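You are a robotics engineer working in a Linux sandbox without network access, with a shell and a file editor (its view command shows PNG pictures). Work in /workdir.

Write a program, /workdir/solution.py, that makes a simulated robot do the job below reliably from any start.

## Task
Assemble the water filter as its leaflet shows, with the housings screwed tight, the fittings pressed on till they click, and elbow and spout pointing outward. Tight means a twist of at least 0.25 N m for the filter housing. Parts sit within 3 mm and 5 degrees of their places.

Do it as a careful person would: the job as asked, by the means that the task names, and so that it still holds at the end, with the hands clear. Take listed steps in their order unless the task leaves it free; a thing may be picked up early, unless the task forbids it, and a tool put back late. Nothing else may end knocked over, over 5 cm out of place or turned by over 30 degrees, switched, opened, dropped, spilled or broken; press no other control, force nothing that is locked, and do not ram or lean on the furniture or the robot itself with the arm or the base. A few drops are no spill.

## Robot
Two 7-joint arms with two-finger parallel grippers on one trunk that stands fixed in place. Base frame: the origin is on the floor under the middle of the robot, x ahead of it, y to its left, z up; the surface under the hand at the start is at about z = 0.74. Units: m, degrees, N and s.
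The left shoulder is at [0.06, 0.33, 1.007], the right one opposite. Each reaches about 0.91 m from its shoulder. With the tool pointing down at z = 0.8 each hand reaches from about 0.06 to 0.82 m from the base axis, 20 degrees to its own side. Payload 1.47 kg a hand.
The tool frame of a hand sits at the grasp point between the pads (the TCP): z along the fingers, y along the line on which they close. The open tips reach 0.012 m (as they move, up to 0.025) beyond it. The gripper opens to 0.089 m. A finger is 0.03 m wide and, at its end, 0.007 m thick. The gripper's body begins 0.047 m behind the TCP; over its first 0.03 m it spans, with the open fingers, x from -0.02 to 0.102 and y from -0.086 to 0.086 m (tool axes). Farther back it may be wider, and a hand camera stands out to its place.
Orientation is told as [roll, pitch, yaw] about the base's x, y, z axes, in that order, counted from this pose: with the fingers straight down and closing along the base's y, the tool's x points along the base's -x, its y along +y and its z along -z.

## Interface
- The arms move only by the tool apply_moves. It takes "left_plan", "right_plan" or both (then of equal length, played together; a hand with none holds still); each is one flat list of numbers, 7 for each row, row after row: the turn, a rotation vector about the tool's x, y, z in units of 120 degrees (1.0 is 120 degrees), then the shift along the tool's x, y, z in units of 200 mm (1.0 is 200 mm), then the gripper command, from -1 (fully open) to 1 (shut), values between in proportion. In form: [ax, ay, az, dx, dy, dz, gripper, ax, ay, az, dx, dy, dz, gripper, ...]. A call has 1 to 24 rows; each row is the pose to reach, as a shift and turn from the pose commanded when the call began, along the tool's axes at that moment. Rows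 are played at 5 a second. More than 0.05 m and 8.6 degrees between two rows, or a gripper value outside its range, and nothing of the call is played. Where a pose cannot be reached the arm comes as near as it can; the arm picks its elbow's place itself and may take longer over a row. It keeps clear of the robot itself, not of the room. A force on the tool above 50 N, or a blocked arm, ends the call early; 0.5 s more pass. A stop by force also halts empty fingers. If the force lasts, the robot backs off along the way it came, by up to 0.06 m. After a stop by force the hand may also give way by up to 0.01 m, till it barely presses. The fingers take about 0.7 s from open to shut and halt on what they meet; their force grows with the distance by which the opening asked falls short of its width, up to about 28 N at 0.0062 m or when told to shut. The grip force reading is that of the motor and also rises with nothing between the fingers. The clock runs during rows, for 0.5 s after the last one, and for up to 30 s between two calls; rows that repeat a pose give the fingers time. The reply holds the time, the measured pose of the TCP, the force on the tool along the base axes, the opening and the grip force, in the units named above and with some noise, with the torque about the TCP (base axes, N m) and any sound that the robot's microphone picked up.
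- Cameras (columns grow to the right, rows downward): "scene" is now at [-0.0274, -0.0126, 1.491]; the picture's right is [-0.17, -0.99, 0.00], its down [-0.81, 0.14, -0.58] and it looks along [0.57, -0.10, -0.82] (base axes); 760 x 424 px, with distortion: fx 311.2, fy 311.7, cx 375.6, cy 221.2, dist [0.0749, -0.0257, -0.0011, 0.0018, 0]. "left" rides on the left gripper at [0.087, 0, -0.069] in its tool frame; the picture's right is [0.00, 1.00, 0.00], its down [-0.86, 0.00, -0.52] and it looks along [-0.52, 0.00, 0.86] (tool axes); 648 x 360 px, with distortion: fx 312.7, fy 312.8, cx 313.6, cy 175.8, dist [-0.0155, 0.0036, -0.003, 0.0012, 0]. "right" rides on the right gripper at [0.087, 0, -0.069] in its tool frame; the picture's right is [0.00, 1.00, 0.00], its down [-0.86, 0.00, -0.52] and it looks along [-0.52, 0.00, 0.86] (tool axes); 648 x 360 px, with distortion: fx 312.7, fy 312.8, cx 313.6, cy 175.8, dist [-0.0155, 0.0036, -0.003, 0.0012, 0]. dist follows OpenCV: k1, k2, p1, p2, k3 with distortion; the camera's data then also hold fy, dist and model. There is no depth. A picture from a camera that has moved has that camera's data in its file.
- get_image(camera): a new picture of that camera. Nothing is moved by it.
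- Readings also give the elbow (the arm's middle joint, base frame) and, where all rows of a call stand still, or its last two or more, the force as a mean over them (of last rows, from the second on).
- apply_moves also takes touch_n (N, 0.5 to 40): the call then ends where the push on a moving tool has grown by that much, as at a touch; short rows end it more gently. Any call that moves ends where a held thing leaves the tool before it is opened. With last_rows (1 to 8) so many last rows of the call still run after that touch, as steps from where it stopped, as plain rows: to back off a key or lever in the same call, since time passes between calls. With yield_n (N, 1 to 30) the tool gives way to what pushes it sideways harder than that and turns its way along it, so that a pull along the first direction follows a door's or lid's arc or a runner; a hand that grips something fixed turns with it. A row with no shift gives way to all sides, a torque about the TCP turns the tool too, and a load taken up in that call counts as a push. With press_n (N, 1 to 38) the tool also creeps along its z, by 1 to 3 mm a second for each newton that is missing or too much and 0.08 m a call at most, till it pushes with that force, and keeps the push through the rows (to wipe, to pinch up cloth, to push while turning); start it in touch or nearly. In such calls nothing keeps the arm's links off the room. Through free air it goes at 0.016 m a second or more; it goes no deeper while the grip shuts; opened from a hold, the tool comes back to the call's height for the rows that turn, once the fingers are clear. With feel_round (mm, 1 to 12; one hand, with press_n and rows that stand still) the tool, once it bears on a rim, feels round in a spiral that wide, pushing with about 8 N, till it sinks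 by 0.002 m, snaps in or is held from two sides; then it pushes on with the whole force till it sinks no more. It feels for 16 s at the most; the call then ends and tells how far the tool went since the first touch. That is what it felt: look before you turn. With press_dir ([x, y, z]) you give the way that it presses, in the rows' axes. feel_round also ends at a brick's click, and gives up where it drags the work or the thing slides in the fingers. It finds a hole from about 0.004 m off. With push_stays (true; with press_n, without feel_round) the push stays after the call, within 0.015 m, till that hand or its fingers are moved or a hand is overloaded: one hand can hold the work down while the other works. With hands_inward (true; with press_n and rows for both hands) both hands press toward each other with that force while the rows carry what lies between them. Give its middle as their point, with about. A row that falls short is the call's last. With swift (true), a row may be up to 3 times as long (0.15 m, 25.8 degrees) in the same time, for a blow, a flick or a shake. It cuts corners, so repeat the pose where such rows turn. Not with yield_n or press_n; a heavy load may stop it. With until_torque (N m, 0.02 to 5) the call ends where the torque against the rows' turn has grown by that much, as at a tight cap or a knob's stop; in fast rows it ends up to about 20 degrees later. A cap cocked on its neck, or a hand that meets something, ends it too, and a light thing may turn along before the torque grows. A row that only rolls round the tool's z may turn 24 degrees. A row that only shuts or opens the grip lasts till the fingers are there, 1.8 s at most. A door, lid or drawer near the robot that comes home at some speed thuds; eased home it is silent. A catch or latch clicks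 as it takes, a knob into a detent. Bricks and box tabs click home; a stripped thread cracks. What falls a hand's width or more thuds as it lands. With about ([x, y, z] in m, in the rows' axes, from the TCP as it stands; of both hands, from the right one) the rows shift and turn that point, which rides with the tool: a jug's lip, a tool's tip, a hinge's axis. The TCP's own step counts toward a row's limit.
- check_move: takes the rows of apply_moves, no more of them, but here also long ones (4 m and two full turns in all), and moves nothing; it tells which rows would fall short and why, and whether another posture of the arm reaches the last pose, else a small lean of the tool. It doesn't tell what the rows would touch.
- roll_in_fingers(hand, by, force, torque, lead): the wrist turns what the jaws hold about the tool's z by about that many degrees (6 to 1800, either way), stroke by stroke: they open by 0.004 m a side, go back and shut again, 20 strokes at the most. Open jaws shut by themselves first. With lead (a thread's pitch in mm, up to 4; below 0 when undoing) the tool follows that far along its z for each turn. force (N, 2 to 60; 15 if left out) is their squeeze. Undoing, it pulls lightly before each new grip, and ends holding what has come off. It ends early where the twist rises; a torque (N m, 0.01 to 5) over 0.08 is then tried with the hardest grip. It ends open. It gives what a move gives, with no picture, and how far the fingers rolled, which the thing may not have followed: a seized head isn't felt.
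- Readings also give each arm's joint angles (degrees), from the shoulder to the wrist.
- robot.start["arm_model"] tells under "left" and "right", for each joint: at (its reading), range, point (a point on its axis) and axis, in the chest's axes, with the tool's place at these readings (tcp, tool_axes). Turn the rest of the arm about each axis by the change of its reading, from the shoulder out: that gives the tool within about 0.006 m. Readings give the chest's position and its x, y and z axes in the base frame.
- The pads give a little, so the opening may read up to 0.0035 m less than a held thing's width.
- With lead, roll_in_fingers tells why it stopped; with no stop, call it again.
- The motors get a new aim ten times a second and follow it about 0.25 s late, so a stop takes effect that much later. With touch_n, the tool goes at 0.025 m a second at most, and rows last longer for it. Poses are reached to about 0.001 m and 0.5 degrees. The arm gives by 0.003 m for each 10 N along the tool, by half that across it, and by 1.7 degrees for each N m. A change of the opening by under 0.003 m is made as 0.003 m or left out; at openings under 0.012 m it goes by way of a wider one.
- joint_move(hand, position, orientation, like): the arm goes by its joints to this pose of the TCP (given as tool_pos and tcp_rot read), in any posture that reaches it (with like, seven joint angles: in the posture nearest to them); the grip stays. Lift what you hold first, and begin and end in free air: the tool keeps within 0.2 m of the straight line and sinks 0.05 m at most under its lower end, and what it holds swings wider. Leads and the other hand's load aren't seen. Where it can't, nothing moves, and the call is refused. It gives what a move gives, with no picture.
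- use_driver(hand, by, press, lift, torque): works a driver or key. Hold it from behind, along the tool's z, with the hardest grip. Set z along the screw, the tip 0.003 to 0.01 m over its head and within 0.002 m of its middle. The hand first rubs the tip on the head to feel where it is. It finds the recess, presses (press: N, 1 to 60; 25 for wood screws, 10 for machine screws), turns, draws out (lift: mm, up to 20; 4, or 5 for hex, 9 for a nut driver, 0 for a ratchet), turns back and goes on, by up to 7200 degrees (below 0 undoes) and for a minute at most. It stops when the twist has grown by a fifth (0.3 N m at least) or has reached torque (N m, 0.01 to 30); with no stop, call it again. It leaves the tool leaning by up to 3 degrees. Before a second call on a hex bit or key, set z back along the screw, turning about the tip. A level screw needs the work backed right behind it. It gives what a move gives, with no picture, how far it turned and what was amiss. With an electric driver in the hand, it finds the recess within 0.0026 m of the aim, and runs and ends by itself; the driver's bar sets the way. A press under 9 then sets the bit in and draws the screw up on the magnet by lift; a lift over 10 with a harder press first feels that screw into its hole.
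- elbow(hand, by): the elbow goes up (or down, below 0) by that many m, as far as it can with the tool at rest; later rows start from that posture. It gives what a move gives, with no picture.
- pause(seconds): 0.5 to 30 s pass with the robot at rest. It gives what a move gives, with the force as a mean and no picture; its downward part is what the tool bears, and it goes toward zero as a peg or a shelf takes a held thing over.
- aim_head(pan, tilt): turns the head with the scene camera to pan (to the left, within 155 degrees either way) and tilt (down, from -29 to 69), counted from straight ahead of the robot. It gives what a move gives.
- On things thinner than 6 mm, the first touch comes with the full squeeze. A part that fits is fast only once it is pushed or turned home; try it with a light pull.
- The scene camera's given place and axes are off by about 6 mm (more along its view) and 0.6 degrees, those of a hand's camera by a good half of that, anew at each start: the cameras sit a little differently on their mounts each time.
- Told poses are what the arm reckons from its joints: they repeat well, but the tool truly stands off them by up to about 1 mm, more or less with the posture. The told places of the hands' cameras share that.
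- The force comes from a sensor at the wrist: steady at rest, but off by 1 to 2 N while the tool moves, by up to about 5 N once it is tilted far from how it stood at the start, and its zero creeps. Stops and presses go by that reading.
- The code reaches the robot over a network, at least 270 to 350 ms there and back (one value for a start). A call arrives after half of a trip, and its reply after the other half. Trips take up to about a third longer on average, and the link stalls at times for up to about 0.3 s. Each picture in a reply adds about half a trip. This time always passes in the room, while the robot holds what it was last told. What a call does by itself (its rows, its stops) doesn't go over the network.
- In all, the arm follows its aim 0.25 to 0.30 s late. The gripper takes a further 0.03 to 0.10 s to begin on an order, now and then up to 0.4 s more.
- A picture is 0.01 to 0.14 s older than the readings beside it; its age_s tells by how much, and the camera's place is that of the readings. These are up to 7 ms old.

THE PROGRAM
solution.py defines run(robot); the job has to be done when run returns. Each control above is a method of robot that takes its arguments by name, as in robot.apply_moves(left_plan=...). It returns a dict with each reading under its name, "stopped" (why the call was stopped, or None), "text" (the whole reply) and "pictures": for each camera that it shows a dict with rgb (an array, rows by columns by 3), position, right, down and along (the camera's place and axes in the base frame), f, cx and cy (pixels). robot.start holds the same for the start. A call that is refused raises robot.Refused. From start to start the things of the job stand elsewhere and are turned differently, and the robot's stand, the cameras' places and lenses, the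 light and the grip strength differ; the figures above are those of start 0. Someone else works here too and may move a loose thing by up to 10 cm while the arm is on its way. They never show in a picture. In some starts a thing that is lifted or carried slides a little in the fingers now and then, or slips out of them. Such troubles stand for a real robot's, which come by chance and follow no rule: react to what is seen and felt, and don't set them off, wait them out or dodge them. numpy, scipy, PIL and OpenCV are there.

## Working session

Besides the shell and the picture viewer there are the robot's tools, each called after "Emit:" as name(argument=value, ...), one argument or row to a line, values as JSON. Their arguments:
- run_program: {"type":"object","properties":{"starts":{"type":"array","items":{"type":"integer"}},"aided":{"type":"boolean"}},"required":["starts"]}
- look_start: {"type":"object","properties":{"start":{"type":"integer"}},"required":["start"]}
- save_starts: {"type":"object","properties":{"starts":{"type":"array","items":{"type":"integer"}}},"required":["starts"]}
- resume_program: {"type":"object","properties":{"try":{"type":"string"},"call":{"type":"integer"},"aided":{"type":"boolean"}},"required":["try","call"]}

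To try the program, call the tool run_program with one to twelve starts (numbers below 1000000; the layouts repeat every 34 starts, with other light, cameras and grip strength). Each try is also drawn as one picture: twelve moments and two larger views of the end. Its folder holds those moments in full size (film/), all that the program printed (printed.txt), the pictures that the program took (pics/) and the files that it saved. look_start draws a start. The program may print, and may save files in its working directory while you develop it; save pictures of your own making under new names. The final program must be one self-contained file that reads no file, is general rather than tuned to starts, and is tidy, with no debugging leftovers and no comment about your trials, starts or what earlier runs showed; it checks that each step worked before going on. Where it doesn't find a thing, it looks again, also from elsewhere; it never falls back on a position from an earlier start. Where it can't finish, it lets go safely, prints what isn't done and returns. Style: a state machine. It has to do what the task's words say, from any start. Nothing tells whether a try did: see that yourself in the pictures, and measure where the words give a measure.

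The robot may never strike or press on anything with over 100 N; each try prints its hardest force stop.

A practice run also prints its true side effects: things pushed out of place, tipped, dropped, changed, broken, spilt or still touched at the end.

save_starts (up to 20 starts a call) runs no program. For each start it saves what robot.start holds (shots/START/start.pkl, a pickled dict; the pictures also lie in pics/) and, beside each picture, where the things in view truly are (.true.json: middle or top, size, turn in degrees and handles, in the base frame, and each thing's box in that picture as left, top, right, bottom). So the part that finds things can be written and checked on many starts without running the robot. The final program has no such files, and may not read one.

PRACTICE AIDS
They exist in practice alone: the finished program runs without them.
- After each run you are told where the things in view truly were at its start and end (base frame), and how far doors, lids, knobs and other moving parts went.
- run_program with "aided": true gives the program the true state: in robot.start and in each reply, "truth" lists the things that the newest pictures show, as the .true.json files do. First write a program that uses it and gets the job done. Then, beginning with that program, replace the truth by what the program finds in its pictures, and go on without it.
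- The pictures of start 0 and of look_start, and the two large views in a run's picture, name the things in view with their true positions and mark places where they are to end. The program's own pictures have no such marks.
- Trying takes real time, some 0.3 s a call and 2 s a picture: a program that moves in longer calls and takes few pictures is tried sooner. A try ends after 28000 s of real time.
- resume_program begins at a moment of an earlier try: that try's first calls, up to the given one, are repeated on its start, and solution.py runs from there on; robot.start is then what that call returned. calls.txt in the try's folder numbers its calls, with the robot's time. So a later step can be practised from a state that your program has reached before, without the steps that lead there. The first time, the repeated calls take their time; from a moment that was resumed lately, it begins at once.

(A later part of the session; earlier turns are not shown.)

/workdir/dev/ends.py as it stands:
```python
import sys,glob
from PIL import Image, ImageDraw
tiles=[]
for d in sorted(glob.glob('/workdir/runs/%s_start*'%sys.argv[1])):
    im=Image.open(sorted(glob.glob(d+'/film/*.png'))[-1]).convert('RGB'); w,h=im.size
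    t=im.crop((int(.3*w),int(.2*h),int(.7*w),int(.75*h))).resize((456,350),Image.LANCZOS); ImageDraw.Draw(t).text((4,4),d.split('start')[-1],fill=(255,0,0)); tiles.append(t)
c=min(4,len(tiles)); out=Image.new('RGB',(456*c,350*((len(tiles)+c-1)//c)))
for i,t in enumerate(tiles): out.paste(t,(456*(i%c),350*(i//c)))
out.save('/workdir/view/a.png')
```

Emit:
run_program(
  starts=[310,311,312,313,314,315,316,317,318,319,320,321],
)

```text
start 310: the program ran to its end; ended at 1529 s after 695 calls; force stops 0; side effects: none; picture: runs/043_start310/film.png
truly, at the start (base frame, m): filter base middle [0.637, 0.021, 0.771], turned -90.0 degrees; sealing ring middle [0.52, 0.392, 0.758], turned -90.0 degrees; sediment cartridge middle [0.675, 0.286, 0.798], turned -126.0 degrees; cartridge plug middle [0.574, 0.38, 0.762], turned 98.0 degrees; sealing ring middle [0.52, 0.305, 0.758], turned -90.0 degrees; carbon cartridge middle [0.799, 0.165, 0.787], turned 115.0 degrees; cartridge plug middle [0.688, 0.37, 0.763], turned -8.0 degrees; sealing ring middle [0.52, 0.218, 0.758], turned -90.0 degrees; resin cartridge middle [0.444, 0.427, 0.79], turned 159.0 degrees; cartridge plug middle [0.524, 0.466, 0.755], turned 104.0 degrees; filter housing middle [0.592, -0.202, 0.776], turned -56.0 degrees; filter housing middle [0.694, -0.285, 0.81], turned -95.0 degrees; filter housing middle [0.651, -0.467, 0.768], turned -96.0 degrees; inlet elbow middle [0.815, -0.413, 0.749], turned 167.0 degrees; pressure gauge middle [0.504, -0.243, 0.765], turned 78.0 degrees; flow knob middle [0.504, -0.091, 0.752], turned -158.0 degrees
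truly, at the end (base frame, m): filter base middle [0.635, 0.021, 0.771], turned -91.0 degrees; sealing ring middle [0.668, 0.109, 0.778], turned -76.0 degrees; sediment cartridge middle [0.668, 0.108, 0.826], turned -146.0 degrees; cartridge plug middle [0.668, 0.108, 0.879], turned 48.0 degrees; sealing ring middle [0.666, -0.066, 0.778], turned 78.0 degrees; carbon cartridge middle [0.667, 0.021, 0.826], turned 173.0 degrees; cartridge plug middle [0.667, 0.021, 0.879], turned 22.0 degrees; sealing ring middle [0.667, 0.021, 0.778], turned -67.0 degrees; resin cartridge middle [0.666, -0.066, 0.826], turned 18.0 degrees; cartridge plug middle [0.667, -0.066, 0.879], turned -53.0 degrees; filter housing middle [0.666, -0.066, 0.843], turned -115.0 degrees; filter housing middle [0.667, 0.021, 0.843], turned -53.0 degrees; filter housing middle [0.668, 0.108, 0.843], turned 140.0 degrees; inlet elbow middle [0.586, 0.139, 0.792], turned -91.0 degrees; pressure gauge middle [0.586, 0.062, 0.793], turned 72.0 degrees; flow knob middle [0.585, -0.013, 0.788], turned 115.0 degrees
While in 'reach': things near the plug are not where they were
The filter is assembled.

start 311: the program ran to its end; ended at 1722 s after 804 calls; force stops 0; side effects: none; picture: runs/043_start311/film.png
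truly, at the start (base frame, m): filter base middle [0.506, -0.186, 0.771], turned -91.0 degrees; sealing ring middle [0.42, 0.192, 0.758], turned -90.0 degrees; sediment cartridge middle [0.618, 0.119, 0.798], turned 115.0 degrees; cartridge plug middle [0.505, 0.175, 0.765], turned -90.0 degrees; sealing ring middle [0.42, 0.105, 0.758], turned -90.0 degrees; carbon cartridge middle [0.406, 0.285, 0.79], turned 120.0 degrees; cartridge plug middle [0.561, 0.081, 0.763], turned -88.0 degrees; sealing ring middle [0.42, 0.018, 0.758], turned -90.0 degrees; resin cartridge middle [0.564, 0.018, 0.798], turned 94.0 degrees; cartridge plug middle [0.633, 0.258, 0.755], turned 141.0 degrees; filter housing middle [0.641, -0.659, 0.768], turned 49.0 degrees; filter housing middle [0.61, -0.496, 0.81], turned -92.0 degrees; filter housing middle [0.631, -0.233, 0.768], turned -114.0 degrees; inlet elbow middle [0.386, -0.16, 0.749], turned -134.0 degrees; pressure gauge middle [0.425, -0.522, 0.765], turned -145.0 degrees; flow knob middle [0.357, -0.408, 0.752], turned -131.0 degrees
truly, at the end (base frame, m): filter base middle [0.5, -0.188, 0.771], turned -92.0 degrees; sealing ring middle [0.53, -0.276, 0.778], turned -168.0 degrees; sediment cartridge middle [0.535, -0.102, 0.826], turned 76.0 degrees; cartridge plug middle [0.533, -0.189, 0.879], turned -158.0 degrees; sealing ring middle [0.532, -0.189, 0.778], turned -140.0 degrees; carbon cartridge middle [0.533, -0.189, 0.826], turned 147.0 degrees; cartridge plug middle [0.534, -0.102, 0.879], turned -95.0 degrees; sealing ring middle [0.535, -0.102, 0.778], turned -113.0 degrees; resin cartridge middle [0.53, -0.276, 0.826], turned 46.0 degrees; cartridge plug middle [0.531, -0.276, 0.879], turned 138.0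 degrees; filter housing middle [0.53, -0.276, 0.843], turned -134.0 degrees; filter housing middle [0.532, -0.189, 0.843], turned -95.0 degrees; filter housing middle [0.535, -0.102, 0.843], turned 36.0 degrees; inlet elbow middle [0.454, -0.07, 0.792], turned -92.0 degrees; pressure gauge middle [0.452, -0.147, 0.793], turned -107.0 degrees; flow knob middle [0.449, -0.222, 0.788], turned -37.0 degrees
While in 'press': the spout did not click on
While in 'press': the spout did not click on
While in 'take_bearings': the spout does not stand on its stud
The filter is assembled.

start 312: the program ran to its end; ended at 1599 s after 719 calls; force stops 0; side effects: none; picture: runs/043_start312/film.png
truly, at the start (base frame, m): filter base middle [0.628, 0.009, 0.771], turned -90.0 degrees; sealing ring middle [0.518, 0.377, 0.758], turned -81.0 degrees; sediment cartridge middle [0.709, 0.339, 0.798], turned 178.0 degrees; cartridge plug middle [0.575, 0.36, 0.762], turned 156.0 degrees; sealing ring middle [0.531, 0.291, 0.758], turned -81.0 degrees; carbon cartridge middle [0.444, 0.008, 0.79], turned 112.0 degrees; cartridge plug middle [0.615, 0.304, 0.765], turned -81.0 degrees; sealing ring middle [0.544, 0.205, 0.758], turned -81.0 degrees; resin cartridge middle [0.75, 0.21, 0.798], turned -86.0 degrees; cartridge plug middle [0.743, -0.005, 0.755], turned 166.0 degrees; filter housing middle [0.76, -0.376, 0.774], turned 0.0 degrees; filter housing middle [0.619, -0.245, 0.776], turned 87.0 degrees; filter housing middle [0.599, -0.561, 0.768], turned 128.0 degrees; inlet elbow middle [0.463, -0.188, 0.751], turned 74.0 degrees; pressure gauge middle [0.696, -0.229, 0.765], turned 87.0 degrees; flow knob middle [0.439, -0.27, 0.752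], turned -85.0 degrees
truly, at the end (base frame, m): filter base middle [0.624, 0.009, 0.771], turned -89.0 degrees; sealing ring middle [0.656, 0.097, 0.778], turned -71.0 degrees; sediment cartridge middle [0.656, 0.097, 0.826], turned 142.0 degrees; cartridge plug middle [0.658, -0.077, 0.879], turned -117.0 degrees; sealing ring middle [0.658, -0.077, 0.778], turned 64.0 degrees; carbon cartridge middle [0.656, 0.01, 0.826], turned 58.0 degrees; cartridge plug middle [0.656, 0.01, 0.879], turned 31.0 degrees; sealing ring middle [0.656, 0.01, 0.778], turned -98.0 degrees; resin cartridge middle [0.657, -0.077, 0.826], turned -141.0 degrees; cartridge plug middle [0.656, 0.097, 0.879], turned 166.0 degrees; filter housing middle [0.656, 0.01, 0.843], turned 129.0 degrees; filter housing middle [0.658, -0.077, 0.843], turned 170.0 degrees; filter housing middle [0.655, 0.097, 0.843], turned -82.0 degrees; inlet elbow middle [0.573, 0.126, 0.792], turned -91.0 degrees; pressure gauge middle [0.574, 0.049, 0.793], turned 108.0 degrees; flow knob middle [0.575, -0.026, 0.788], turned -164.0 degrees
The filter is assembled.

start 313: the program ran to its end; ended at 1573 s after 702 calls; force stops 0; side effects: none; picture: runs/043_start313/film.png
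truly, at the start (base frame, m): filter base middle [0.526, -0.025, 0.771], turned 177.0 degrees; sealing ring middle [0.47, 0.342, 0.758], turned -90.0 degrees; sediment cartridge middle [0.605, 0.196, 0.798], turned 176.0 degrees; cartridge plug middle [0.668, 0.22, 0.763], turned -76.0 degrees; sealing ring middle [0.47, 0.255, 0.758], turned -90.0 degrees; carbon cartridge middle [0.652, 0.14, 0.798], turned -102.0 degrees; cartridge plug middle [0.589, 0.252, 0.763], turned -100.0 degrees; sealing ring middle [0.47, 0.168, 0.758], turned -90.0 degrees; resin cartridge middle [0.767, 0.338, 0.79], turned 44.0 degrees; cartridge plug middle [0.716, 0.076, 0.755], turned 40.0 degrees; filter housing middle [0.485, -0.506, 0.772], turned -100.0 degrees; filter housing middle [0.655, -0.347, 0.81], turned -90.0 degrees; filter housing middle [0.626, -0.431, 0.775], turned -79.0 degrees; inlet elbow middle [0.393, -0.148, 0.749], turned -157.0 degrees; pressure gauge middle [0.456, -0.305, 0.765], turned 85.0 degrees; flow knob middle [0.434, -0.177, 0.752], turned -43.0 degrees
truly, at the end (base frame, m): filter base middle [0.525, -0.026, 0.771], turned 176.0 degrees; sealing ring middle [0.435, -0.052, 0.778], turned -103.0 degrees; sediment cartridge middle [0.61, -0.063, 0.826], turned 133.0 degrees; cartridge plug middle [0.61, -0.064, 0.879], turned -127.0 degrees; sealing ring middle [0.523, -0.058, 0.778], turned -154.0 degrees; carbon cartridge middle [0.523, -0.057, 0.826], turned -139.0 degrees; cartridge plug middle [0.523, -0.058, 0.879], turned -125.0 degrees; sealing ring middle [0.61, -0.064, 0.778], turned -125.0 degrees; resin cartridge middle [0.436, -0.052, 0.826], turned -29.0 degrees; cartridge plug middle [0.436, -0.052, 0.879], turned -30.0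 degrees; filter housing middle [0.436, -0.052, 0.843], turned -112.0 degrees; filter housing middle [0.61, -0.064, 0.843], turned -49.0 degrees; filter housing middle [0.523, -0.058, 0.843], turned -123.0 degrees; inlet elbow middle [0.645, 0.017, 0.792], turned 178.0 degrees; pressure gauge middle [0.568, 0.021, 0.793], turned -177.0 degrees; flow knob middle [0.493, 0.026, 0.788], turned -18.0 degrees
While in 'check': the elbow is not seen where it was put
The filter is assembled.

start 314: the program ran to its end; ended at 1655 s after 751 calls; force stops 0; side effects: none; picture: runs/043_start314/film.png
truly, at the start (base frame, m): filter base middle [0.573, 0.011, 0.771], turned -84.0 degrees; sealing ring middle [0.52, 0.392, 0.758], turned -90.0 degrees; sediment cartridge middle [0.696, 0.352, 0.798], turned 151.0 degrees; cartridge plug middle [0.636, 0.33, 0.762], turned 64.0 degrees; sealing ring middle [0.52, 0.305, 0.758], turned -90.0 degrees; carbon cartridge middle [0.745, 0.051, 0.79], turned -22.0 degrees; cartridge plug middle [0.672, 0.247, 0.763], turned -34.0 degrees; sealing ring middle [0.52, 0.218, 0.758], turned -90.0 degrees; resin cartridge middle [0.808, 0.411, 0.79], turned -25.0 degrees; cartridge plug middle [0.63, 0.456, 0.755], turned 138.0 degrees; filter housing middle [0.59, -0.431, 0.773], turned -92.0 degrees; filter housing middle [0.71, -0.288, 0.81], turned -92.0 degrees; filter housing middle [0.788, -0.39, 0.773], turned -2.0 degrees; inlet elbow middle [0.435, -0.135, 0.749], turned 99.0 degrees; pressure gauge middle [0.62, -0.227, 0.765], turned -19.0 degrees; flow knob middle [0.687, -0.201, 0.76], turned -37.0 degrees
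truly, at the end (base frame, m): filter base middle [0.569, 0.01, 0.771], turned -85.0 degrees; sealing ring middle [0.593, 0.099, 0.778], turned -106.0 degrees; sediment cartridge middle [0.593, 0.099, 0.826], turned 112.0 degrees; cartridge plug middle [0.609, -0.074, 0.879], turned -6.0 degrees; sealing ring middle [0.609, -0.074, 0.778], turned 147.0 degrees; carbon cartridge middle [0.601, 0.013, 0.826], turned -49.0 degrees; cartridge plug middle [0.601, 0.013, 0.879], turned -67.0 degrees; sealing ring middle [0.601, 0.012, 0.778], turned -70.0 degrees; resin cartridge middle [0.609, -0.074, 0.826], turned -88.0 degrees; cartridge plug middle [0.593, 0.099, 0.879], turned 101.0 degrees; filter housing middle [0.609, -0.074, 0.843], turned -168.0 degrees; filter housing middle [0.601, 0.012, 0.843], turned -60.0 degrees; filter housing middle [0.593, 0.099, 0.843], turned 159.0 degrees; inlet elbow middle [0.508, 0.121, 0.792], turned -84.0 degrees; pressure gauge middle [0.516, 0.045, 0.793], turned -38.0 degrees; flow knob middle [0.522, -0.03, 0.788], turned -43.0 degrees
While in 'check': the plug is not seen where it was put
The filter is assembled.

start 315: the program ran to its end; ended at 1574 s after 741 calls; force stops 0; side effects: none; picture: runs/043_start315/film.png
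truly, at the start (base frame, m): filter base middle [0.608, 0.006, 0.771], turned -83.0 degrees; sealing ring middle [0.519, 0.4, 0.758], turned -94.0 degrees; sediment cartridge middle [0.652, 0.306, 0.798], turned -172.0 degrees; cartridge plug middle [0.697, 0.37, 0.763], turned -61.0 degrees; sealing ring middle [0.513, 0.313, 0.758], turned -94.0 degrees; carbon cartridge middle [0.474, 0.061, 0.79], turned 167.0 degrees; cartridge plug middle [0.69, 0.238, 0.763], turned -104.0 degrees; sealing ring middle [0.507, 0.226, 0.758], turned -94.0 degrees; resin cartridge middle [0.571, 0.489, 0.758], turned -179.0 degrees; cartridge plug middle [0.428, 0.125, 0.755], turned 4.0 degrees; filter housing middle [0.554, -0.425, 0.774], turned -97.0 degrees; filter housing middle [0.645, -0.228, 0.776], turned -156.0 degrees; filter housing middle [0.658, -0.444, 0.768], turned -107.0 degrees; inlet elbow middle [0.431, -0.421, 0.749], turned 126.0 degrees; pressure gauge middle [0.554, -0.247, 0.765], turned -3.0 degrees; flow knob middle [0.434, -0.192, 0.752], turned -99.0 degrees
truly, at the end (base frame, m): filter base middle [0.606, 0.006, 0.771], turned -83.0 degrees; sealing ring middle [0.628, 0.096, 0.778], turned -126.0 degrees; sediment cartridge middle [0.628, 0.095, 0.826], turned 150.0 degrees; cartridge plug middle [0.628, 0.096, 0.879], turned -113.0 degrees; sealing ring middle [0.649, -0.077, 0.778], turned 84.0 degrees; carbon cartridge middle [0.638, 0.009, 0.826], turned -140.0 degrees; cartridge plug middle [0.638, 0.009, 0.879], turned -107.0 degrees; sealing ring middle [0.638, 0.01, 0.778], turned -121.0 degrees; resin cartridge middle [0.648, -0.077, 0.826], turned 81.0 degrees; cartridge plug middle [0.648, -0.077, 0.879], turned -40.0 degrees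; filter housing middle [0.628, 0.096, 0.843], turned 176.0 degrees; filter housing middle [0.638, 0.01, 0.843], turned -168.0 degrees; filter housing middle [0.648, -0.077, 0.843], turned -137.0 degrees; inlet elbow middle [0.543, 0.116, 0.792], turned -84.0 degrees; pressure gauge middle [0.552, 0.04, 0.793], turned -2.0 degrees; flow knob middle [0.561, -0.035, 0.788], turned 179.0 degrees
While in 'reach': things near the gauge are not where they were
The filter is assembled.

start 316: the program ran to its end; ended at 1572 s after 738 calls; force stops 0; side effects: none; picture: runs/043_start316/film.png
truly, at the start (base frame, m): filter base middle [0.531, -0.006, 0.771], turned -178.0 degrees; sealing ring middle [0.47, 0.342, 0.758], turned -90.0 degrees; sediment cartridge middle [0.655, 0.241, 0.798], turned 43.0 degrees; cartridge plug middle [0.555, 0.325, 0.765], turned -90.0 degrees; sealing ring middle [0.47, 0.255, 0.758], turned -90.0 degrees; carbon cartridge middle [0.511, 0.416, 0.79], turned 79.0 degrees; cartridge plug middle [0.586, 0.252, 0.762], turned -129.0 degrees; sealing ring middle [0.47, 0.168, 0.758], turned -90.0 degrees; resin cartridge middle [0.451, 0.458, 0.79], turned 175.0 degrees; cartridge plug middle [0.683, 0.121, 0.755], turned -119.0 degrees; filter housing middle [0.464, -0.125, 0.768], turned -7.0 degrees; filter housing middle [0.649, -0.4, 0.776], turned -57.0 degrees; filter housing middle [0.556, -0.514, 0.768], turned -25.0 degrees; inlet elbow middle [0.415, -0.508, 0.749], turned 34.0 degrees; pressure gauge middle [0.529, -0.28, 0.765], turned 91.0 degrees; flow knob middle [0.655, -0.129, 0.752], turned -63.0 degrees
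truly, at the end (base frame, m): filter base middle [0.531, -0.008, 0.771], turned -179.0 degrees; sealing ring middle [0.444, -0.042, 0.778], turned -167.0 degrees; sediment cartridge middle [0.619, -0.038, 0.826], turned 5.0 degrees; cartridge plug middle [0.531, -0.04, 0.879], turned -103.0 degrees; sealing ring middle [0.532, -0.04, 0.778], turned -82.0 degrees; carbon cartridge middle [0.531, -0.04, 0.826], turned 70.0 degrees; cartridge plug middle [0.444, -0.042, 0.879], turned -135.0 degrees; sealing ring middle [0.619, -0.038, 0.778], turned -124.0 degrees; resin cartridge middle [0.444, -0.042, 0.826], turned 163.0 degrees; cartridge plug middle [0.619, -0.038, 0.879], turned -144.0 degrees; filter housing middle [0.618, -0.038, 0.843], turned -39.0 degrees; filter housing middle [0.444, -0.042, 0.843], turned -170.0 degrees; filter housing middle [0.531, -0.04, 0.843], turned -113.0 degrees; inlet elbow middle [0.647, 0.045, 0.792], turned -179.0 degrees; pressure gauge middle [0.57, 0.043, 0.793], turned -164.0 degrees; flow knob middle [0.495, 0.042, 0.788], turned -50.0 degrees
The filter is assembled.

start 317: the program ran to its end; ended at 2429 s after 1006 calls; force stops 0; side effects: filter gauge on the floor; filter gauge broken; picture: runs/043_start317/film.png
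truly, at the start (base frame, m): filter base middle [0.426, -0.122, 0.771], turned -180.0 degrees; sealing ring middle [0.37, 0.242, 0.758], turned -90.0 degrees; sediment cartridge middle [0.568, 0.152, 0.798], turned -36.0 degrees; cartridge plug middle [0.455, 0.225, 0.765], turned -90.0 degrees; sealing ring middle [0.37, 0.155, 0.758], turned -90.0 degrees; carbon cartridge middle [0.285, 0.049, 0.79], turned 92.0 degrees; cartridge plug middle [0.455, 0.155, 0.765], turned -90.0 degrees; sealing ring middle [0.37, 0.068, 0.758], turned -90.0 degrees; resin cartridge middle [0.634, 0.081, 0.781], turned -77.0 degrees; cartridge plug middle [0.609, 0.27, 0.755], turned 162.0 degrees; filter housing middle [0.48, -0.272, 0.772], turned 90.0 degrees; filter housing middle [0.527, -0.385, 0.776], turned -46.0 degrees; filter housing middle [0.36, -0.365, 0.81], turned -105.0 degrees; inlet elbow middle [0.466, -0.62, 0.749], turned -123.0 degrees; pressure gauge middle [0.521, -0.468, 0.765], turned -105.0 degrees; flow knob middle [0.291, -0.417, 0.752], turned 0.0 degrees
truly, at the end (base frame, m): filter base middle [0.423, -0.122, 0.771], turned 180.0 degrees; sealing ring middle [0.336, -0.154, 0.778], turned -76.0 degrees; sediment cartridge middle [0.51, -0.154, 0.826], turned -99.0 degrees; cartridge plug middle [0.423, -0.154, 0.879], turned -172.0 degrees; sealing ring middle [0.424, -0.154, 0.778], turned -93.0 degrees; carbon cartridge middle [0.423, -0.154, 0.826], turned 96.0 degrees; cartridge plug middle [0.511, -0.154, 0.879], turned -103.0 degrees; sealing ring middle [0.51, -0.154, 0.778], turned -101.0 degrees; resin cartridge middle [0.337, -0.153, 0.826], turned -69.0 degrees; cartridge plug middle [0.337, -0.153, 0.879], turned 87.0 degrees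; filter housing middle [0.336, -0.154, 0.843], turned -115.0 degrees; filter housing middle [0.423, -0.154, 0.843], turned 43.0 degrees; filter housing middle [0.51, -0.154, 0.843], turned -56.0 degrees; inlet elbow middle [0.466, -0.62, 0.749], turned -123.0 degrees; flow knob middle [0.388, -0.072, 0.788], turned 69.0 degrees; filter spout middle [0.45, -0.485, 0.836], turned 90.0 degrees
While in 'carry': the held thing left the tool
While in 'carry': the held thing left the tool
While in 'grasp': the hand met something on its way to the gauge
While in 'grasp': the held thing left the tool
Not done: gauge (stage 6), elbow (stage 7), spout (stage 7)

start 318: the program ran to its end; ended at 3708 s after 1498 calls; force stops 3, the hardest at 58 N; side effects: none; picture: runs/043_start318/film.png
truly, at the start (base frame, m): filter base middle [0.636, -0.036, 0.771], turned -1.0 degrees; sealing ring middle [0.521, 0.396, 0.758], turned -93.0 degrees; sediment cartridge middle [0.691, 0.299, 0.798], turned -93.0 degrees; cartridge plug middle [0.605, 0.374, 0.765], turned -93.0 degrees; sealing ring middle [0.516, 0.31, 0.758], turned -93.0 degrees; carbon cartridge middle [0.804, 0.42, 0.79], turned 57.0 degrees; cartridge plug middle [0.601, 0.305, 0.765], turned -93.0 degrees; sealing ring middle [0.511, 0.223, 0.758], turned -93.0 degrees; resin cartridge middle [0.718, 0.399, 0.798], turned 149.0 degrees; cartridge plug middle [0.437, -0.03, 0.755], turned -99.0 degrees; filter housing middle [0.652, -0.185, 0.776], turned 162.0 degrees; filter housing middle [0.553, -0.317, 0.776], turned -152.0 degrees; filter housing middle [0.685, -0.446, 0.773], turned -92.0 degrees; inlet elbow middle [0.525, 0.144, 0.749], turned -152.0 degrees; pressure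 gauge middle [0.548, -0.234, 0.765], turned 90.0 degrees; flow knob middle [0.455, -0.162, 0.752], turned -51.0 degrees
truly, at the end (base frame, m): filter base middle [0.634, 0.003, 0.771], turned -21.0 degrees; sealing ring middle [0.563, 0.064, 0.778], turned -142.0 degrees; sediment cartridge middle [0.564, 0.064, 0.826], turned -175.0 degrees; cartridge plug middle [0.564, 0.064, 0.879], turned -121.0 degrees; sealing ring middle [0.644, 0.033, 0.778], turned -101.0 degrees; carbon cartridge middle [0.645, 0.034, 0.826], turned -22.0 degrees; cartridge plug middle [0.645, 0.034, 0.879], turned -173.0 degrees; sealing ring middle [0.727, 0.003, 0.778], turned -123.0 degrees; resin cartridge middle [0.726, 0.003, 0.826], turned 102.0 degrees; cartridge plug middle [0.727, 0.004, 0.879], turned -9.0 degrees; filter housing middle [0.726, 0.003, 0.843], turned -179.0 degrees; filter housing middle [0.645, 0.033, 0.843], turned 164.0 degrees; filter housing middle [0.563, 0.064, 0.843], turned 102.0 degrees; inlet elbow middle [0.507, -0.003, 0.792], turned -20.0 degrees; pressure gauge middle [0.579, -0.029, 0.793], turned 146.0 degrees; flow knob middle [0.649, -0.056, 0.788], turned -26.0 degrees
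While in 'carry': the force on the tool passed its limit at 50 N (the readings are from after the stop)
While in 'carry': the left hand met something on its way
While in 'carry': the left hand met something on its way
While in 'carry': the left hand met something on its way
While in 'carry': the left hand met something on its way
While in 'carry': the left hand met something on its way
While in 'carry': the left hand met something on its way
While in 'carry': the left hand met something on its way
While in 'carry': the left hand met something on its way
While in 'align': the base is not where it was
While in 'align': the elbow met something over its seat
While in 'align': the elbow met something over its seat
While in 'check': the elbow is not seen where it was put
While in 'grasp': the hand met something on its way to the elbow
While in 'reach': the force on the tool passed its limit at 58 N (the readings are from after the stop)
While in 'grasp': the hand met something on its way to the elbow
While in 'carry': the force on the tool passed its limit at 50 N (the readings are from after the stop)
While in 'align': the base is not where it was
While in 'align': the elbow has shifted in the fingers
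While in 'align': the elbow met something over its seat
While in 'align': the elbow met something over its seat
While in 'carry': the right hand met something on its way
While in 'carry': the right hand met something on its way
While in 'carry': the right hand met something on its way
While in 'carry': the right hand met something on its way
While in 'carry': the right hand met something on its way
While in 'carry': the right hand met something on its way
While in 'carry': the right hand met something on its way
While in 'align': the base is not where it was
While in 'check': the spout is not seen where it was put
While in 'reach': things near the spout are not where they were
While in 'insert': the held thing left the tool
While in 'check': the spout is not seen where it was put
The filter is assembled.

start 319: the program ran to its end; ended at 1915 s after 805 calls; force stops 0; side effects: none; picture: runs/043_start319/film.png
truly, at the start (base frame, m): filter base middle [0.562, 0.005, 0.771], turned 124.0 degrees; sealing ring middle [0.513, 0.386, 0.758], turned -90.0 degrees; sediment cartridge middle [0.664, 0.273, 0.798], turned -52.0 degrees; cartridge plug middle [0.598, 0.369, 0.765], turned -90.0 degrees; sealing ring middle [0.513, 0.299, 0.758], turned -90.0 degrees; carbon cartridge middle [0.457, 0.485, 0.79], turned -59.0 degrees; cartridge plug middle [0.677, 0.36, 0.763], turned 94.0 degrees; sealing ring middle [0.513, 0.212, 0.758], turned -90.0 degrees; resin cartridge middle [0.744, 0.089, 0.79], turned 173.0 degrees; cartridge plug middle [0.75, 0.4, 0.756], turned 96.0 degrees; filter housing middle [0.615, -0.459, 0.772], turned -93.0 degrees; filter housing middle [0.704, -0.282, 0.776], turned -1.0 degrees; filter housing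 middle [0.491, -0.458, 0.768], turned -16.0 degrees; inlet elbow middle [0.753, 0.021, 0.749], turned -110.0 degrees; pressure gauge middle [0.518, -0.342, 0.765], turned 94.0 degrees; flow knob middle [0.435, -0.267, 0.752], turned 112.0 degrees
truly, at the end (base frame, m): filter base middle [0.558, -0.002, 0.771], turned 122.0 degrees; sealing ring middle [0.485, 0.055, 0.778], turned -106.0 degrees; sediment cartridge middle [0.577, -0.092, 0.826], turned -57.0 degrees; cartridge plug middle [0.577, -0.092, 0.879], turned -177.0 degrees; sealing ring middle [0.531, -0.018, 0.778], turned -135.0 degrees; carbon cartridge middle [0.531, -0.018, 0.826], turned -163.0 degrees; cartridge plug middle [0.532, -0.018, 0.879], turned 28.0 degrees; sealing ring middle [0.576, -0.093, 0.778], turned -153.0 degrees; resin cartridge middle [0.485, 0.055, 0.826], turned -151.0 degrees; cartridge plug middle [0.485, 0.055, 0.879], turned -33.0 degrees; filter housing middle [0.576, -0.093, 0.843], turned -167.0 degrees; filter housing middle [0.531, -0.018, 0.843], turned -173.0 degrees; filter housing middle [0.485, 0.056, 0.843], turned 127.0 degrees; inlet elbow middle [0.662, -0.075, 0.792], turned 122.0 degrees; pressure gauge middle [0.621, -0.01, 0.793], turned 162.0 degrees; filter spout middle [0.527, 0.142, 0.865], turned 123.0 degrees
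While in 'carry': the held thing left the tool
The filter is assembled.

start 320: the program ran to its end; ended at 1629 s after 763 calls; force stops 0; side effects: none; picture: runs/043_start320/film.png
truly, at the start (base frame, m): filter base middle [0.58, 0.12, 0.771], turned -176.0 degrees; sealing ring middle [0.52, 0.442, 0.758], turned -90.0 degrees; sediment cartridge middle [0.661, 0.353, 0.798], turned -13.0 degrees; cartridge plug middle [0.707, 0.418, 0.763], turned -122.0 degrees; sealing ring middle [0.52, 0.355, 0.758], turned -90.0 degrees; carbon cartridge middle [0.492, 0.549, 0.79], turned -169.0 degrees; cartridge plug middle [0.64, 0.29, 0.762], turned 82.0 degrees; sealing ring middle [0.52, 0.268, 0.758], turned -90.0 degrees; resin cartridge middle [0.445, 0.475, 0.79], turned 45.0 degrees; cartridge plug middle [0.738, -0.021, 0.755], turned 91.0 degrees; filter housing middle [0.412, -0.054, 0.768], turned 82.0 degrees; filter housing middle [0.674, -0.294, 0.776], turned 110.0 degrees; filter housing middle [0.769, -0.101, 0.768], turned 15.0 degrees; inlet elbow middle [0.49, -0.449, 0.749], turned 144.0 degrees; pressure gauge middle [0.584, -0.194, 0.765], turned -75.0 degrees; flow knob middle [0.462, -0.116, 0.752], turned -93.0 degrees
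truly, at the end (base frame, m): filter base middle [0.579, 0.121, 0.771], turned -177.0 degrees; sealing ring middle [0.494, 0.084, 0.778], turned -87.0 degrees; sediment cartridge middle [0.668, 0.094, 0.826], turned -26.0 degrees; cartridge plug middle [0.667, 0.095, 0.879], turned -127.0 degrees; sealing ring middle [0.58, 0.09, 0.778], turned -106.0 degrees; carbon cartridge middle [0.58, 0.089, 0.826], turned 115.0 degrees; cartridge plug middle [0.58, 0.089, 0.879], turned 62.0 degrees; sealing ring middle [0.667, 0.095, 0.778], turned -56.0 degrees; resin cartridge middle [0.494, 0.085, 0.826], turned 35.0 degrees; cartridge plug middle [0.494, 0.085, 0.879], turned 151.0 degrees; filter housing middle [0.667, 0.094, 0.843], turned 69.0 degrees; filter housing middle [0.58, 0.089, 0.843], turned -95.0 degrees; filter housing middle [0.494, 0.084, 0.843], turned -93.0 degrees; inlet elbow middle [0.692, 0.178, 0.792], turned -176.0 degrees; pressure gauge middle [0.616, 0.174, 0.793], turned -74.0 degrees; flow knob middle [0.541, 0.169, 0.788], turned -65.0 degrees
While in 'carry': the held thing left the tool
While in 'reach': things near the plug are not where they were
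While in 'reach': things near the plug are not where they were
While in 'check': the plug is not seen where it was put
The filter is assembled.

start 321: the program ran to its end; ended at 1511 s after 695 calls; force stops 0; side effects: none; picture: runs/043_start321/film.png
truly, at the start (base frame, m): filter base middle [0.499, -0.119, 0.771], turned -91.0 degrees; sealing ring middle [0.412, 0.296, 0.758], turned -92.0 degrees; sediment cartridge middle [0.552, 0.197, 0.798], turned 18.0 degrees; cartridge plug middle [0.465, 0.195, 0.762], turned 157.0 degrees; sealing ring middle [0.41, 0.209, 0.758], turned -92.0 degrees; carbon cartridge middle [0.358, -0.053, 0.79], turned -77.0 degrees; cartridge plug middle [0.611, 0.267, 0.763], turned 91.0 degrees; sealing ring middle [0.408, 0.122, 0.758], turned -92.0 degrees; resin cartridge middle [0.618, 0.041, 0.79], turned -21.0 degrees; cartridge plug middle [0.337, 0.165, 0.755], turned -140.0 degrees; filter housing middle [0.369, -0.243, 0.768], turned 62.0 degrees; filter housing middle [0.59, -0.427, 0.776], turned -143.0 degrees; filter housing middle [0.541, -0.545, 0.772], turned -89.0 degrees; inlet elbow middle [0.329, -0.118, 0.749], turned -132.0 degrees; pressure gauge middle [0.53, -0.353, 0.765], turned 13.0 degrees; flow knob middle [0.332, -0.404, 0.752], turned -75.0 degrees
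truly, at the end (base frame, m): filter base middle [0.499, -0.119, 0.771], turned -91.0 degrees; sealing ring middle [0.528, -0.207, 0.778], turned 77.0 degrees; sediment cartridge middle [0.533, -0.032, 0.826], turned -9.0 degrees; cartridge plug middle [0.531, -0.12, 0.879], turned -179.0 degrees; sealing ring middle [0.53, -0.12, 0.778], turned -131.0 degrees; carbon cartridge middle [0.531, -0.12, 0.826], turned -74.0 degrees; cartridge plug middle [0.529, -0.206, 0.879], turned -26.0 degrees; sealing ring middle [0.533, -0.033, 0.778], turned -119.0 degrees; resin cartridge middle [0.529, -0.207, 0.826], turned -81.0 degrees; cartridge plug middle [0.533, -0.032, 0.879], turned -150.0 degrees; filter housing middle [0.532, -0.033, 0.843], turned 123.0 degrees; filter housing middle [0.529, -0.207, 0.843], turned -27.0 degrees; filter housing middle [0.531, -0.12, 0.843], turned 177.0 degrees; inlet elbow middle [0.451, -0.001, 0.792], turned -91.0 degrees; pressure gauge middle [0.45, -0.078, 0.793], turned -164.0 degrees; flow knob middle [0.448, -0.153, 0.788], turned 60.0 degrees
While in 'reach': things near the housing are not where they were
The filter is assembled.
```

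```bash
cd /workdir; python dev/ends.py 043; for s in 310 311 312 313 314 315 316 317 318 319 320 321; do d=runs/043_start$s; echo $s $(stat -c '%y' $(ls $d/pics/* | head -1) | cut -c12-19) $(stat -c '%y' $d/film.png | cut -c12-19); done
```

```text
310 00:00:00 00:00:00
311 00:00:00 00:00:00
312 00:00:00 00:00:00
313 00:00:00 00:00:00
314 00:00:00 00:00:00
315 00:00:00 00:00:00
316 00:00:00 00:00:00
317 00:00:00 00:00:00
318 00:00:00 00:00:00
319 00:00:00 00:00:00
320 00:00:00 00:00:00
321 00:00:00 00:00:00
```

View /workdir/view/a.png

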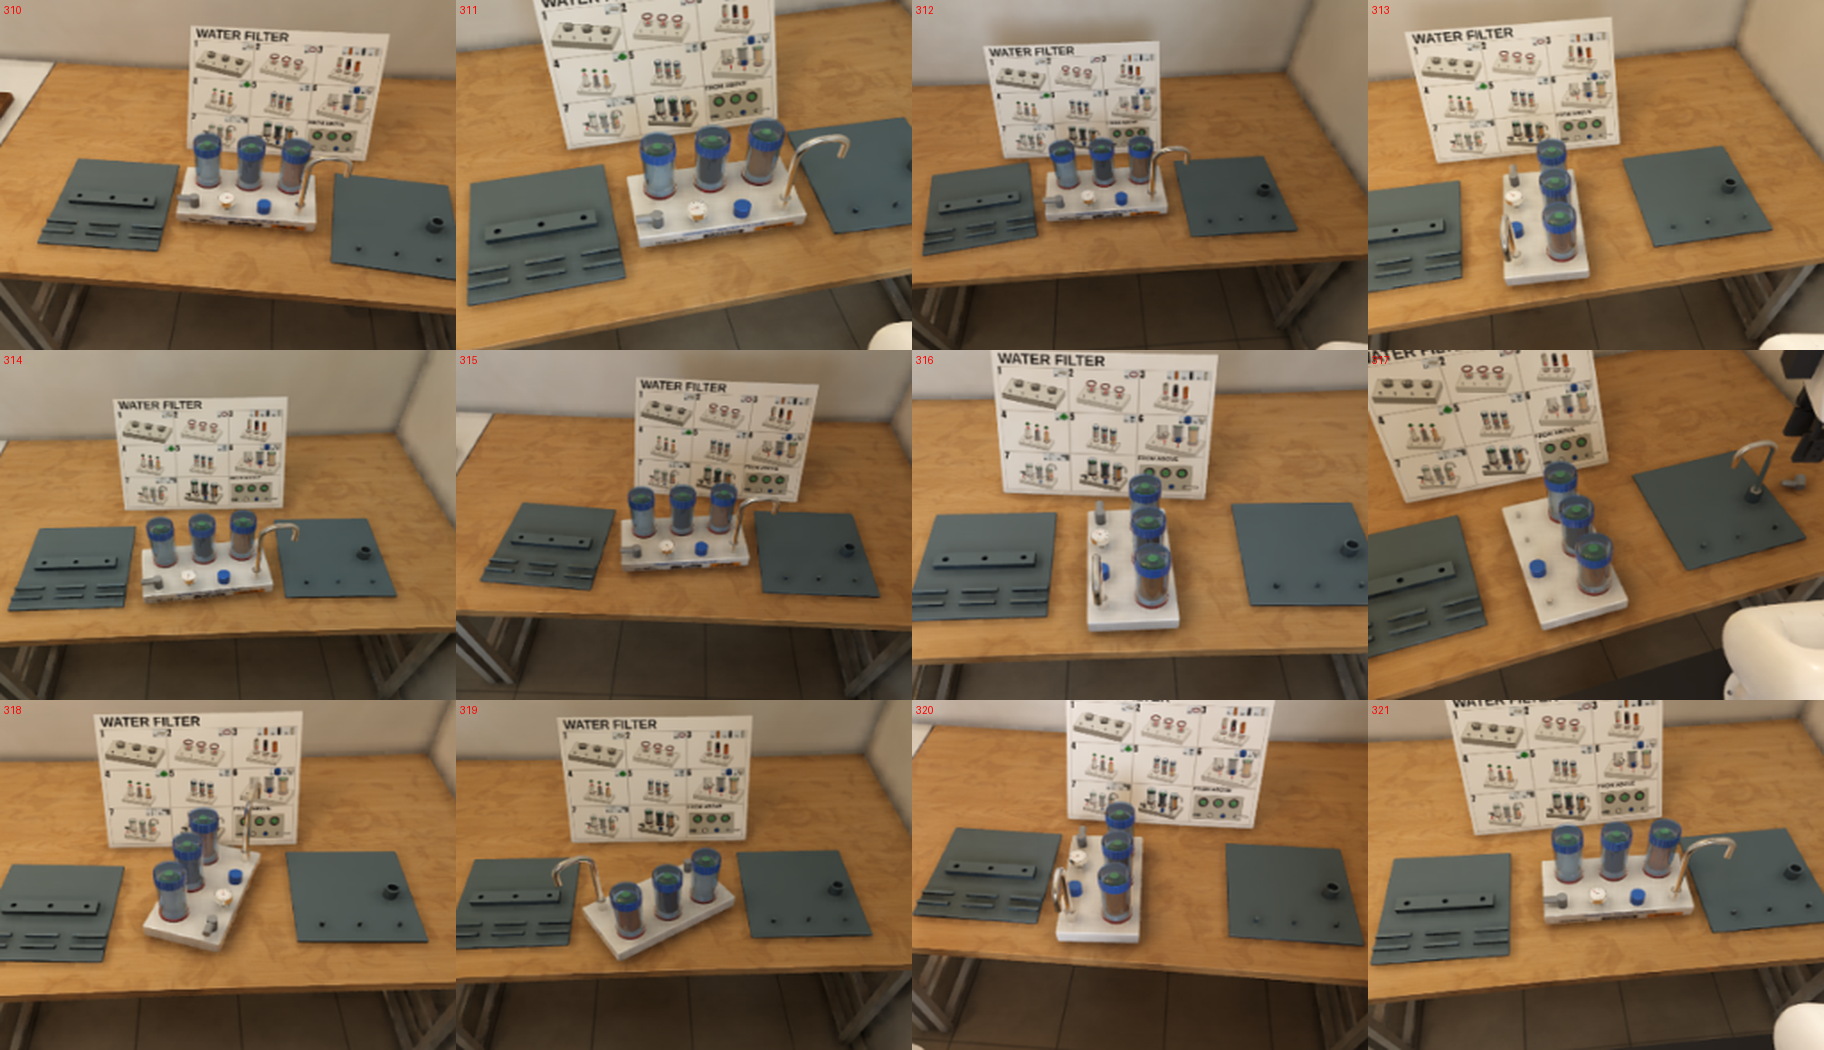

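```bash
cd /workdir; d=runs/043_start318; ls $d; head -5 $d/calls.txt | cut -c1-250; for s in 310 311 312 313 314 315 316 317 318 319 320 321; do echo $s snaps $(grep -c -i "snap\|click" runs/043_start$s/calls.txt) thuds $(grep -c thud runs/043_start$s/calls.txt); done; grep -n -i "limit\|snap\|thud" $d/calls.txt | cut -c1-260 | head -30; cat dev/sheet.py
```

```text
calls.txt
film
film.png
pics
printed.txt
solution.py
1 5.6 s joint_move
2 7.4 s joint_move
3 8.7 s pause
4 9.0 s get_image
5 11.3 s joint_move
310 snaps 0 thuds 0
311 snaps 0 thuds 0
312 snaps 0 thuds 0
313 snaps 0 thuds 0
314 snaps 0 thuds 0
315 snaps 0 thuds 0
316 snaps 0 thuds 0
317 snaps 0 thuds 0
318 snaps 0 thuds 0
319 snaps 0 thuds 0
320 snaps 0 thuds 0
321 snaps 0 thuds 0
import sys,glob,cv2,numpy as np
run,a,b=sys.argv[1],int(sys.argv[2]),int(sys.argv[3]); sc=float(sys.argv[4]) if len(sys.argv)>4 else 0.6; cols=int(sys.argv[5]) if len(sys.argv)>5 else 4
d=sorted(glob.glob('/workdir/runs/*%s'%run))[-1]
fs=[f for f in sorted(glob.glob(d+'/pics/*.png')) if a<=int(f.split('/')[-1].split('_')[0])<=b]
ims=[]
for f in fs:
    i=cv2.resize(cv2.imread(f),None,fx=sc,fy=sc,interpolation=cv2.INTER_AREA); cv2.putText(i,f.split('/')[-1][:-4],(3,14),0,0.5,(0,255,255),1); ims.append(i)
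h,w=ims[0].shape[:2]; rows=-(-len(ims)//cols); M=np.zeros((rows*h,cols*w,3),np.uint8)
for n,i in enumerate(ims): M[n//cols*h:n//cols*h+h,n%cols*w:n%cols*w+w]=i[:h,:w]
cv2.imwrite('/workdir/view/a.png',M)
```

View /workdir/runs/043_start318/film.png

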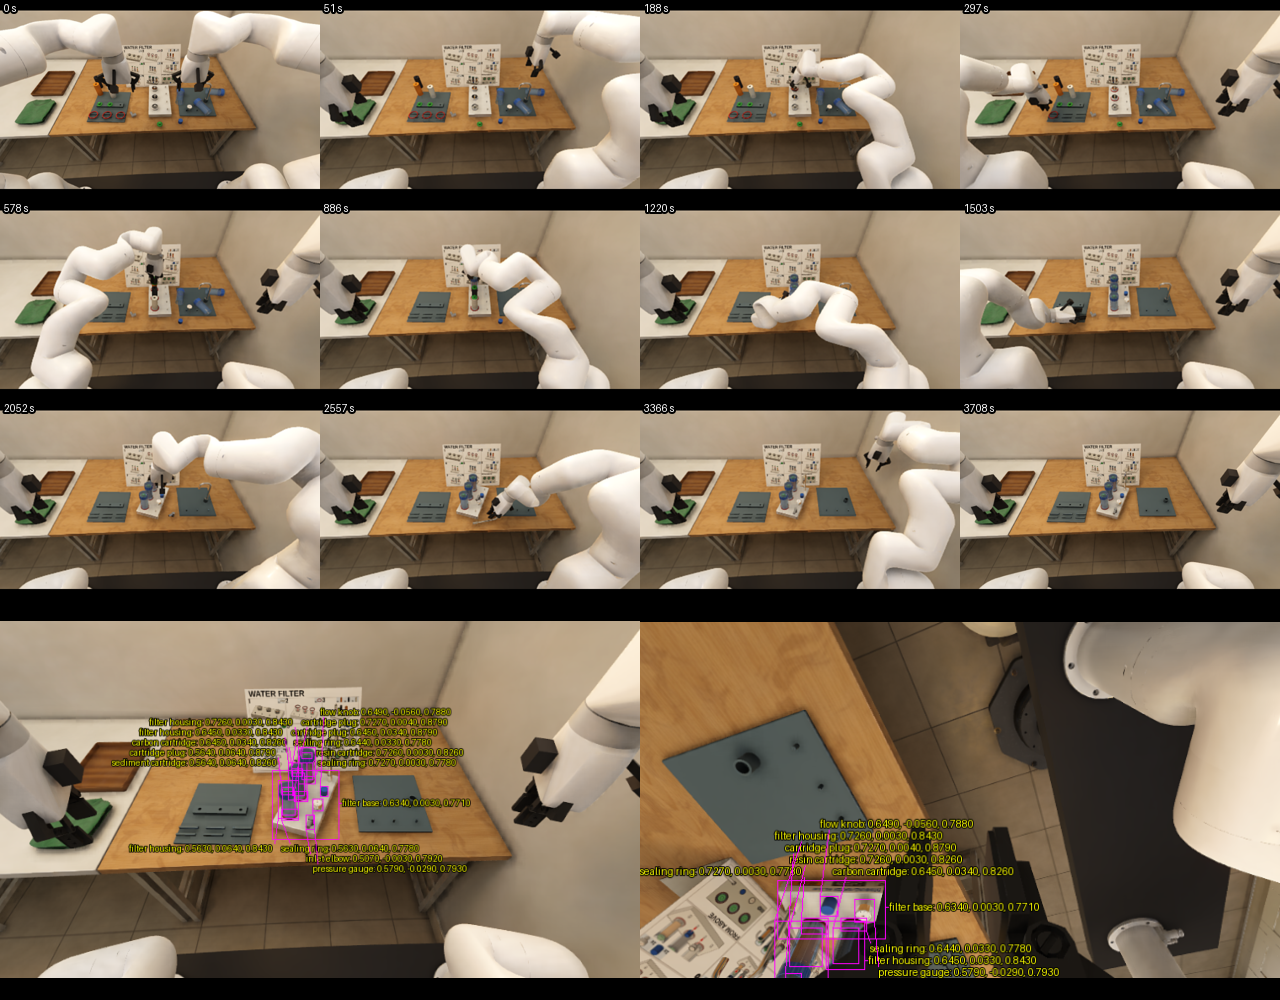

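```bash
cd /workdir; d=runs/043_start318; awk '$2>1290 && $2<1900' $d/calls.txt | awk '{printf "%s:%d:%s ", $1,$2,substr($4,1,5)}'; echo; ls $d/pics | grep png | awk -F_ '$1>590 && $1<800' | tr '\n' ' '; python dev/sheet.py 043_start318 600 780 0.5 5
```

```text
601:1291:apply 602:1293:apply 603:1299:apply 604:1300:apply 605:1306:apply 606:1308:apply 607:1314:apply 608:1315:apply 609:1321:apply 610:1322:apply 611:1328:apply 612:1330:apply 613:1336:apply 614:1337:apply 615:1339:apply 616:1340:apply 617:1341:apply 618:1342:pause 619:1344:apply 620:1345:apply 621:1347:apply 622:1348:apply 623:1349:apply 624:1351:apply 625:1353:apply 626:1354:pause 627:1354:get_i 628:1357:apply 629:1359:joint 630:1361:apply 631:1363:joint 632:1364:pause 633:1365:get_i 634:1366:apply 635:1370:apply 636:1371:apply 637:1375:apply 638:1376:joint 639:1378:joint 640:1380:apply 641:1382:pause 642:1382:get_i 643:1384:apply 644:1386:apply 645:1387:pause 646:1388:get_i 647:1389:apply 648:1390:pause 649:1395:apply 650:1397:apply 651:1400:apply 652:1401:apply 653:1403:apply 654:1404:apply 655:1406:apply 656:1407:apply 657:1409:pause 658:1409:get_i 659:1411:apply 660:1413:joint 661:1414:joint 662:1417:apply 663:1419:apply 664:1420:pause 665:1420:get_i 666:1422:apply 667:1426:apply 668:1427:apply 669:1431:apply 670:1434:apply 671:1436:joint 672:1437:apply 673:1439:pause 674:1439:get_i 675:1441:apply 676:1443:apply 677:1444:pause 678:1445:get_i 679:1446:apply 680:1448:pause 681:1448:get_i 682:1450:apply 683:1451:pause 684:1454:apply 685:1457:apply 686:1460:apply 687:1462:apply 688:1464:apply 689:1465:apply 690:1466:apply 691:1467:apply 692:1469:apply 693:1470:pause 694:1471:get_i 695:1488:apply 696:1491:joint 697:1492:apply 698:1498:joint 699:1499:apply 700:1500:pause 701:1501:get_i 702:1502:apply 703:1506:apply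 704:1508:apply 705:1512:apply 706:1516:joint 707:1518:pause 708:1522:apply 709:1524:pause 710:1526:apply 711:1531:apply 712:1533:pause 713:1535:apply 714:1540:apply 715:1542:pause 716:1544:apply 717:1548:apply 718:1551:pause 719:1552:apply 720:1557:apply 721:1559:pause 722:1561:apply 723:1566:apply 724:1568:pause 725:1570:apply 726:1575:apply 727:1577:pause 728:1580:apply 729:1584:apply 730:1587:pause 731:1589:apply 732:1591:apply 733:1593:apply 734:1594:apply 735:1596:joint 736:1597:joint 737:1598:pause 738:1599:get_i 739:1601:joint 740:1602:pause 741:1603:get_i 742:1605:joint 743:1606:pause 744:1607:get_i 745:1612:joint 746:1614:joint 747:1616:joint 748:1618:apply 749:1620:apply 750:1621:pause 751:1621:get_i 752:1623:apply 753:1627:apply 754:1629:apply 755:1632:apply 756:1636:joint 757:1641:joint 758:1642:joint 759:1643:pause 760:1644:get_i 761:1647:pause 762:1648:apply 763:1654:joint 764:1655:joint 765:1657:pause 766:1657:get_i 767:1658:apply 768:1660:pause 769:1660:get_i 770:1661:apply 771:1663:pause 772:1666:apply 773:1668:apply 774:1669:apply 775:1671:pause 776:1671:get_i 777:1673:joint 778:1676:joint 779:1677:pause 780:1678:get_i 781:1683:joint 782:1684:pause 783:1685:get_i 784:1688:joint 785:1689:pause 786:1689:get_i 787:1696:joint 788:1697:pause 789:1697:get_i 790:1700:joint 791:1701:pause 792:1702:get_i 793:1704:joint 794:1705:pause 795:1705:get_i 796:1716:joint 797:1719:joint 798:1720:pause 799:1720:get_i 800:1723:joint 801:1724:pause 802:1724:get_i 803:1728:joint 804:1729:pause 805:1730:get_i 806:1746:joint 807:1749:joint 808:1750:apply 809:1752:pause 810:1752:get_i 811:1753:apply 812:1757:apply 813:1759:apply 814:1763:apply 815:1764:joint 816:1768:joint 817:1769:joint 818:1770:pause 819:1771:get_i 820:1772:apply 821:1774:pause 822:1774:get_i 823:1776:apply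 824:1777:apply 825:1780:pause 826:1781:apply 827:1783:joint 828:1785:pause 829:1785:get_i 830:1787:apply 831:1788:apply 832:1790:pause 833:1791:apply 834:1799:joint 835:1802:joint 836:1804:joint 837:1805:pause 838:1805:get_i 839:1807:apply 840:1808:pause 841:1809:apply 842:1811:apply 843:1813:apply 844:1815:apply 845:1817:pause 846:1817:get_i 847:1819:pause 848:1821:joint 849:1822:pause 850:1823:get_i 851:1826:joint 852:1827:pause 853:1827:get_i 854:1830:joint 855:1831:pause 856:1831:get_i 857:1845:joint 858:1847:joint 859:1848:apply 860:1850:pause 861:1850:get_i 862:1852:apply 863:1853:apply 864:1854:apply 865:1856:pause 866:1858:apply 867:1869:joint 868:1873:joint 869:1875:pause 870:1888:joint 871:1890:pause 872:1890:get_i 873:1891:apply 874:1893:apply 875:1894:apply 876:1896:pause 877:1898:apply 
596_right.png 600_right.png 606_right.png 617_right.png 620_right.png 625_right.png 628_right.png 641_left.png 683_left.png 689_right.png 698_right.png 702_right.png 714_right.png 721_right.png 731_right.png 735_right.png 738_right.png 751_right.png 758_left.png 797_left.png 
```

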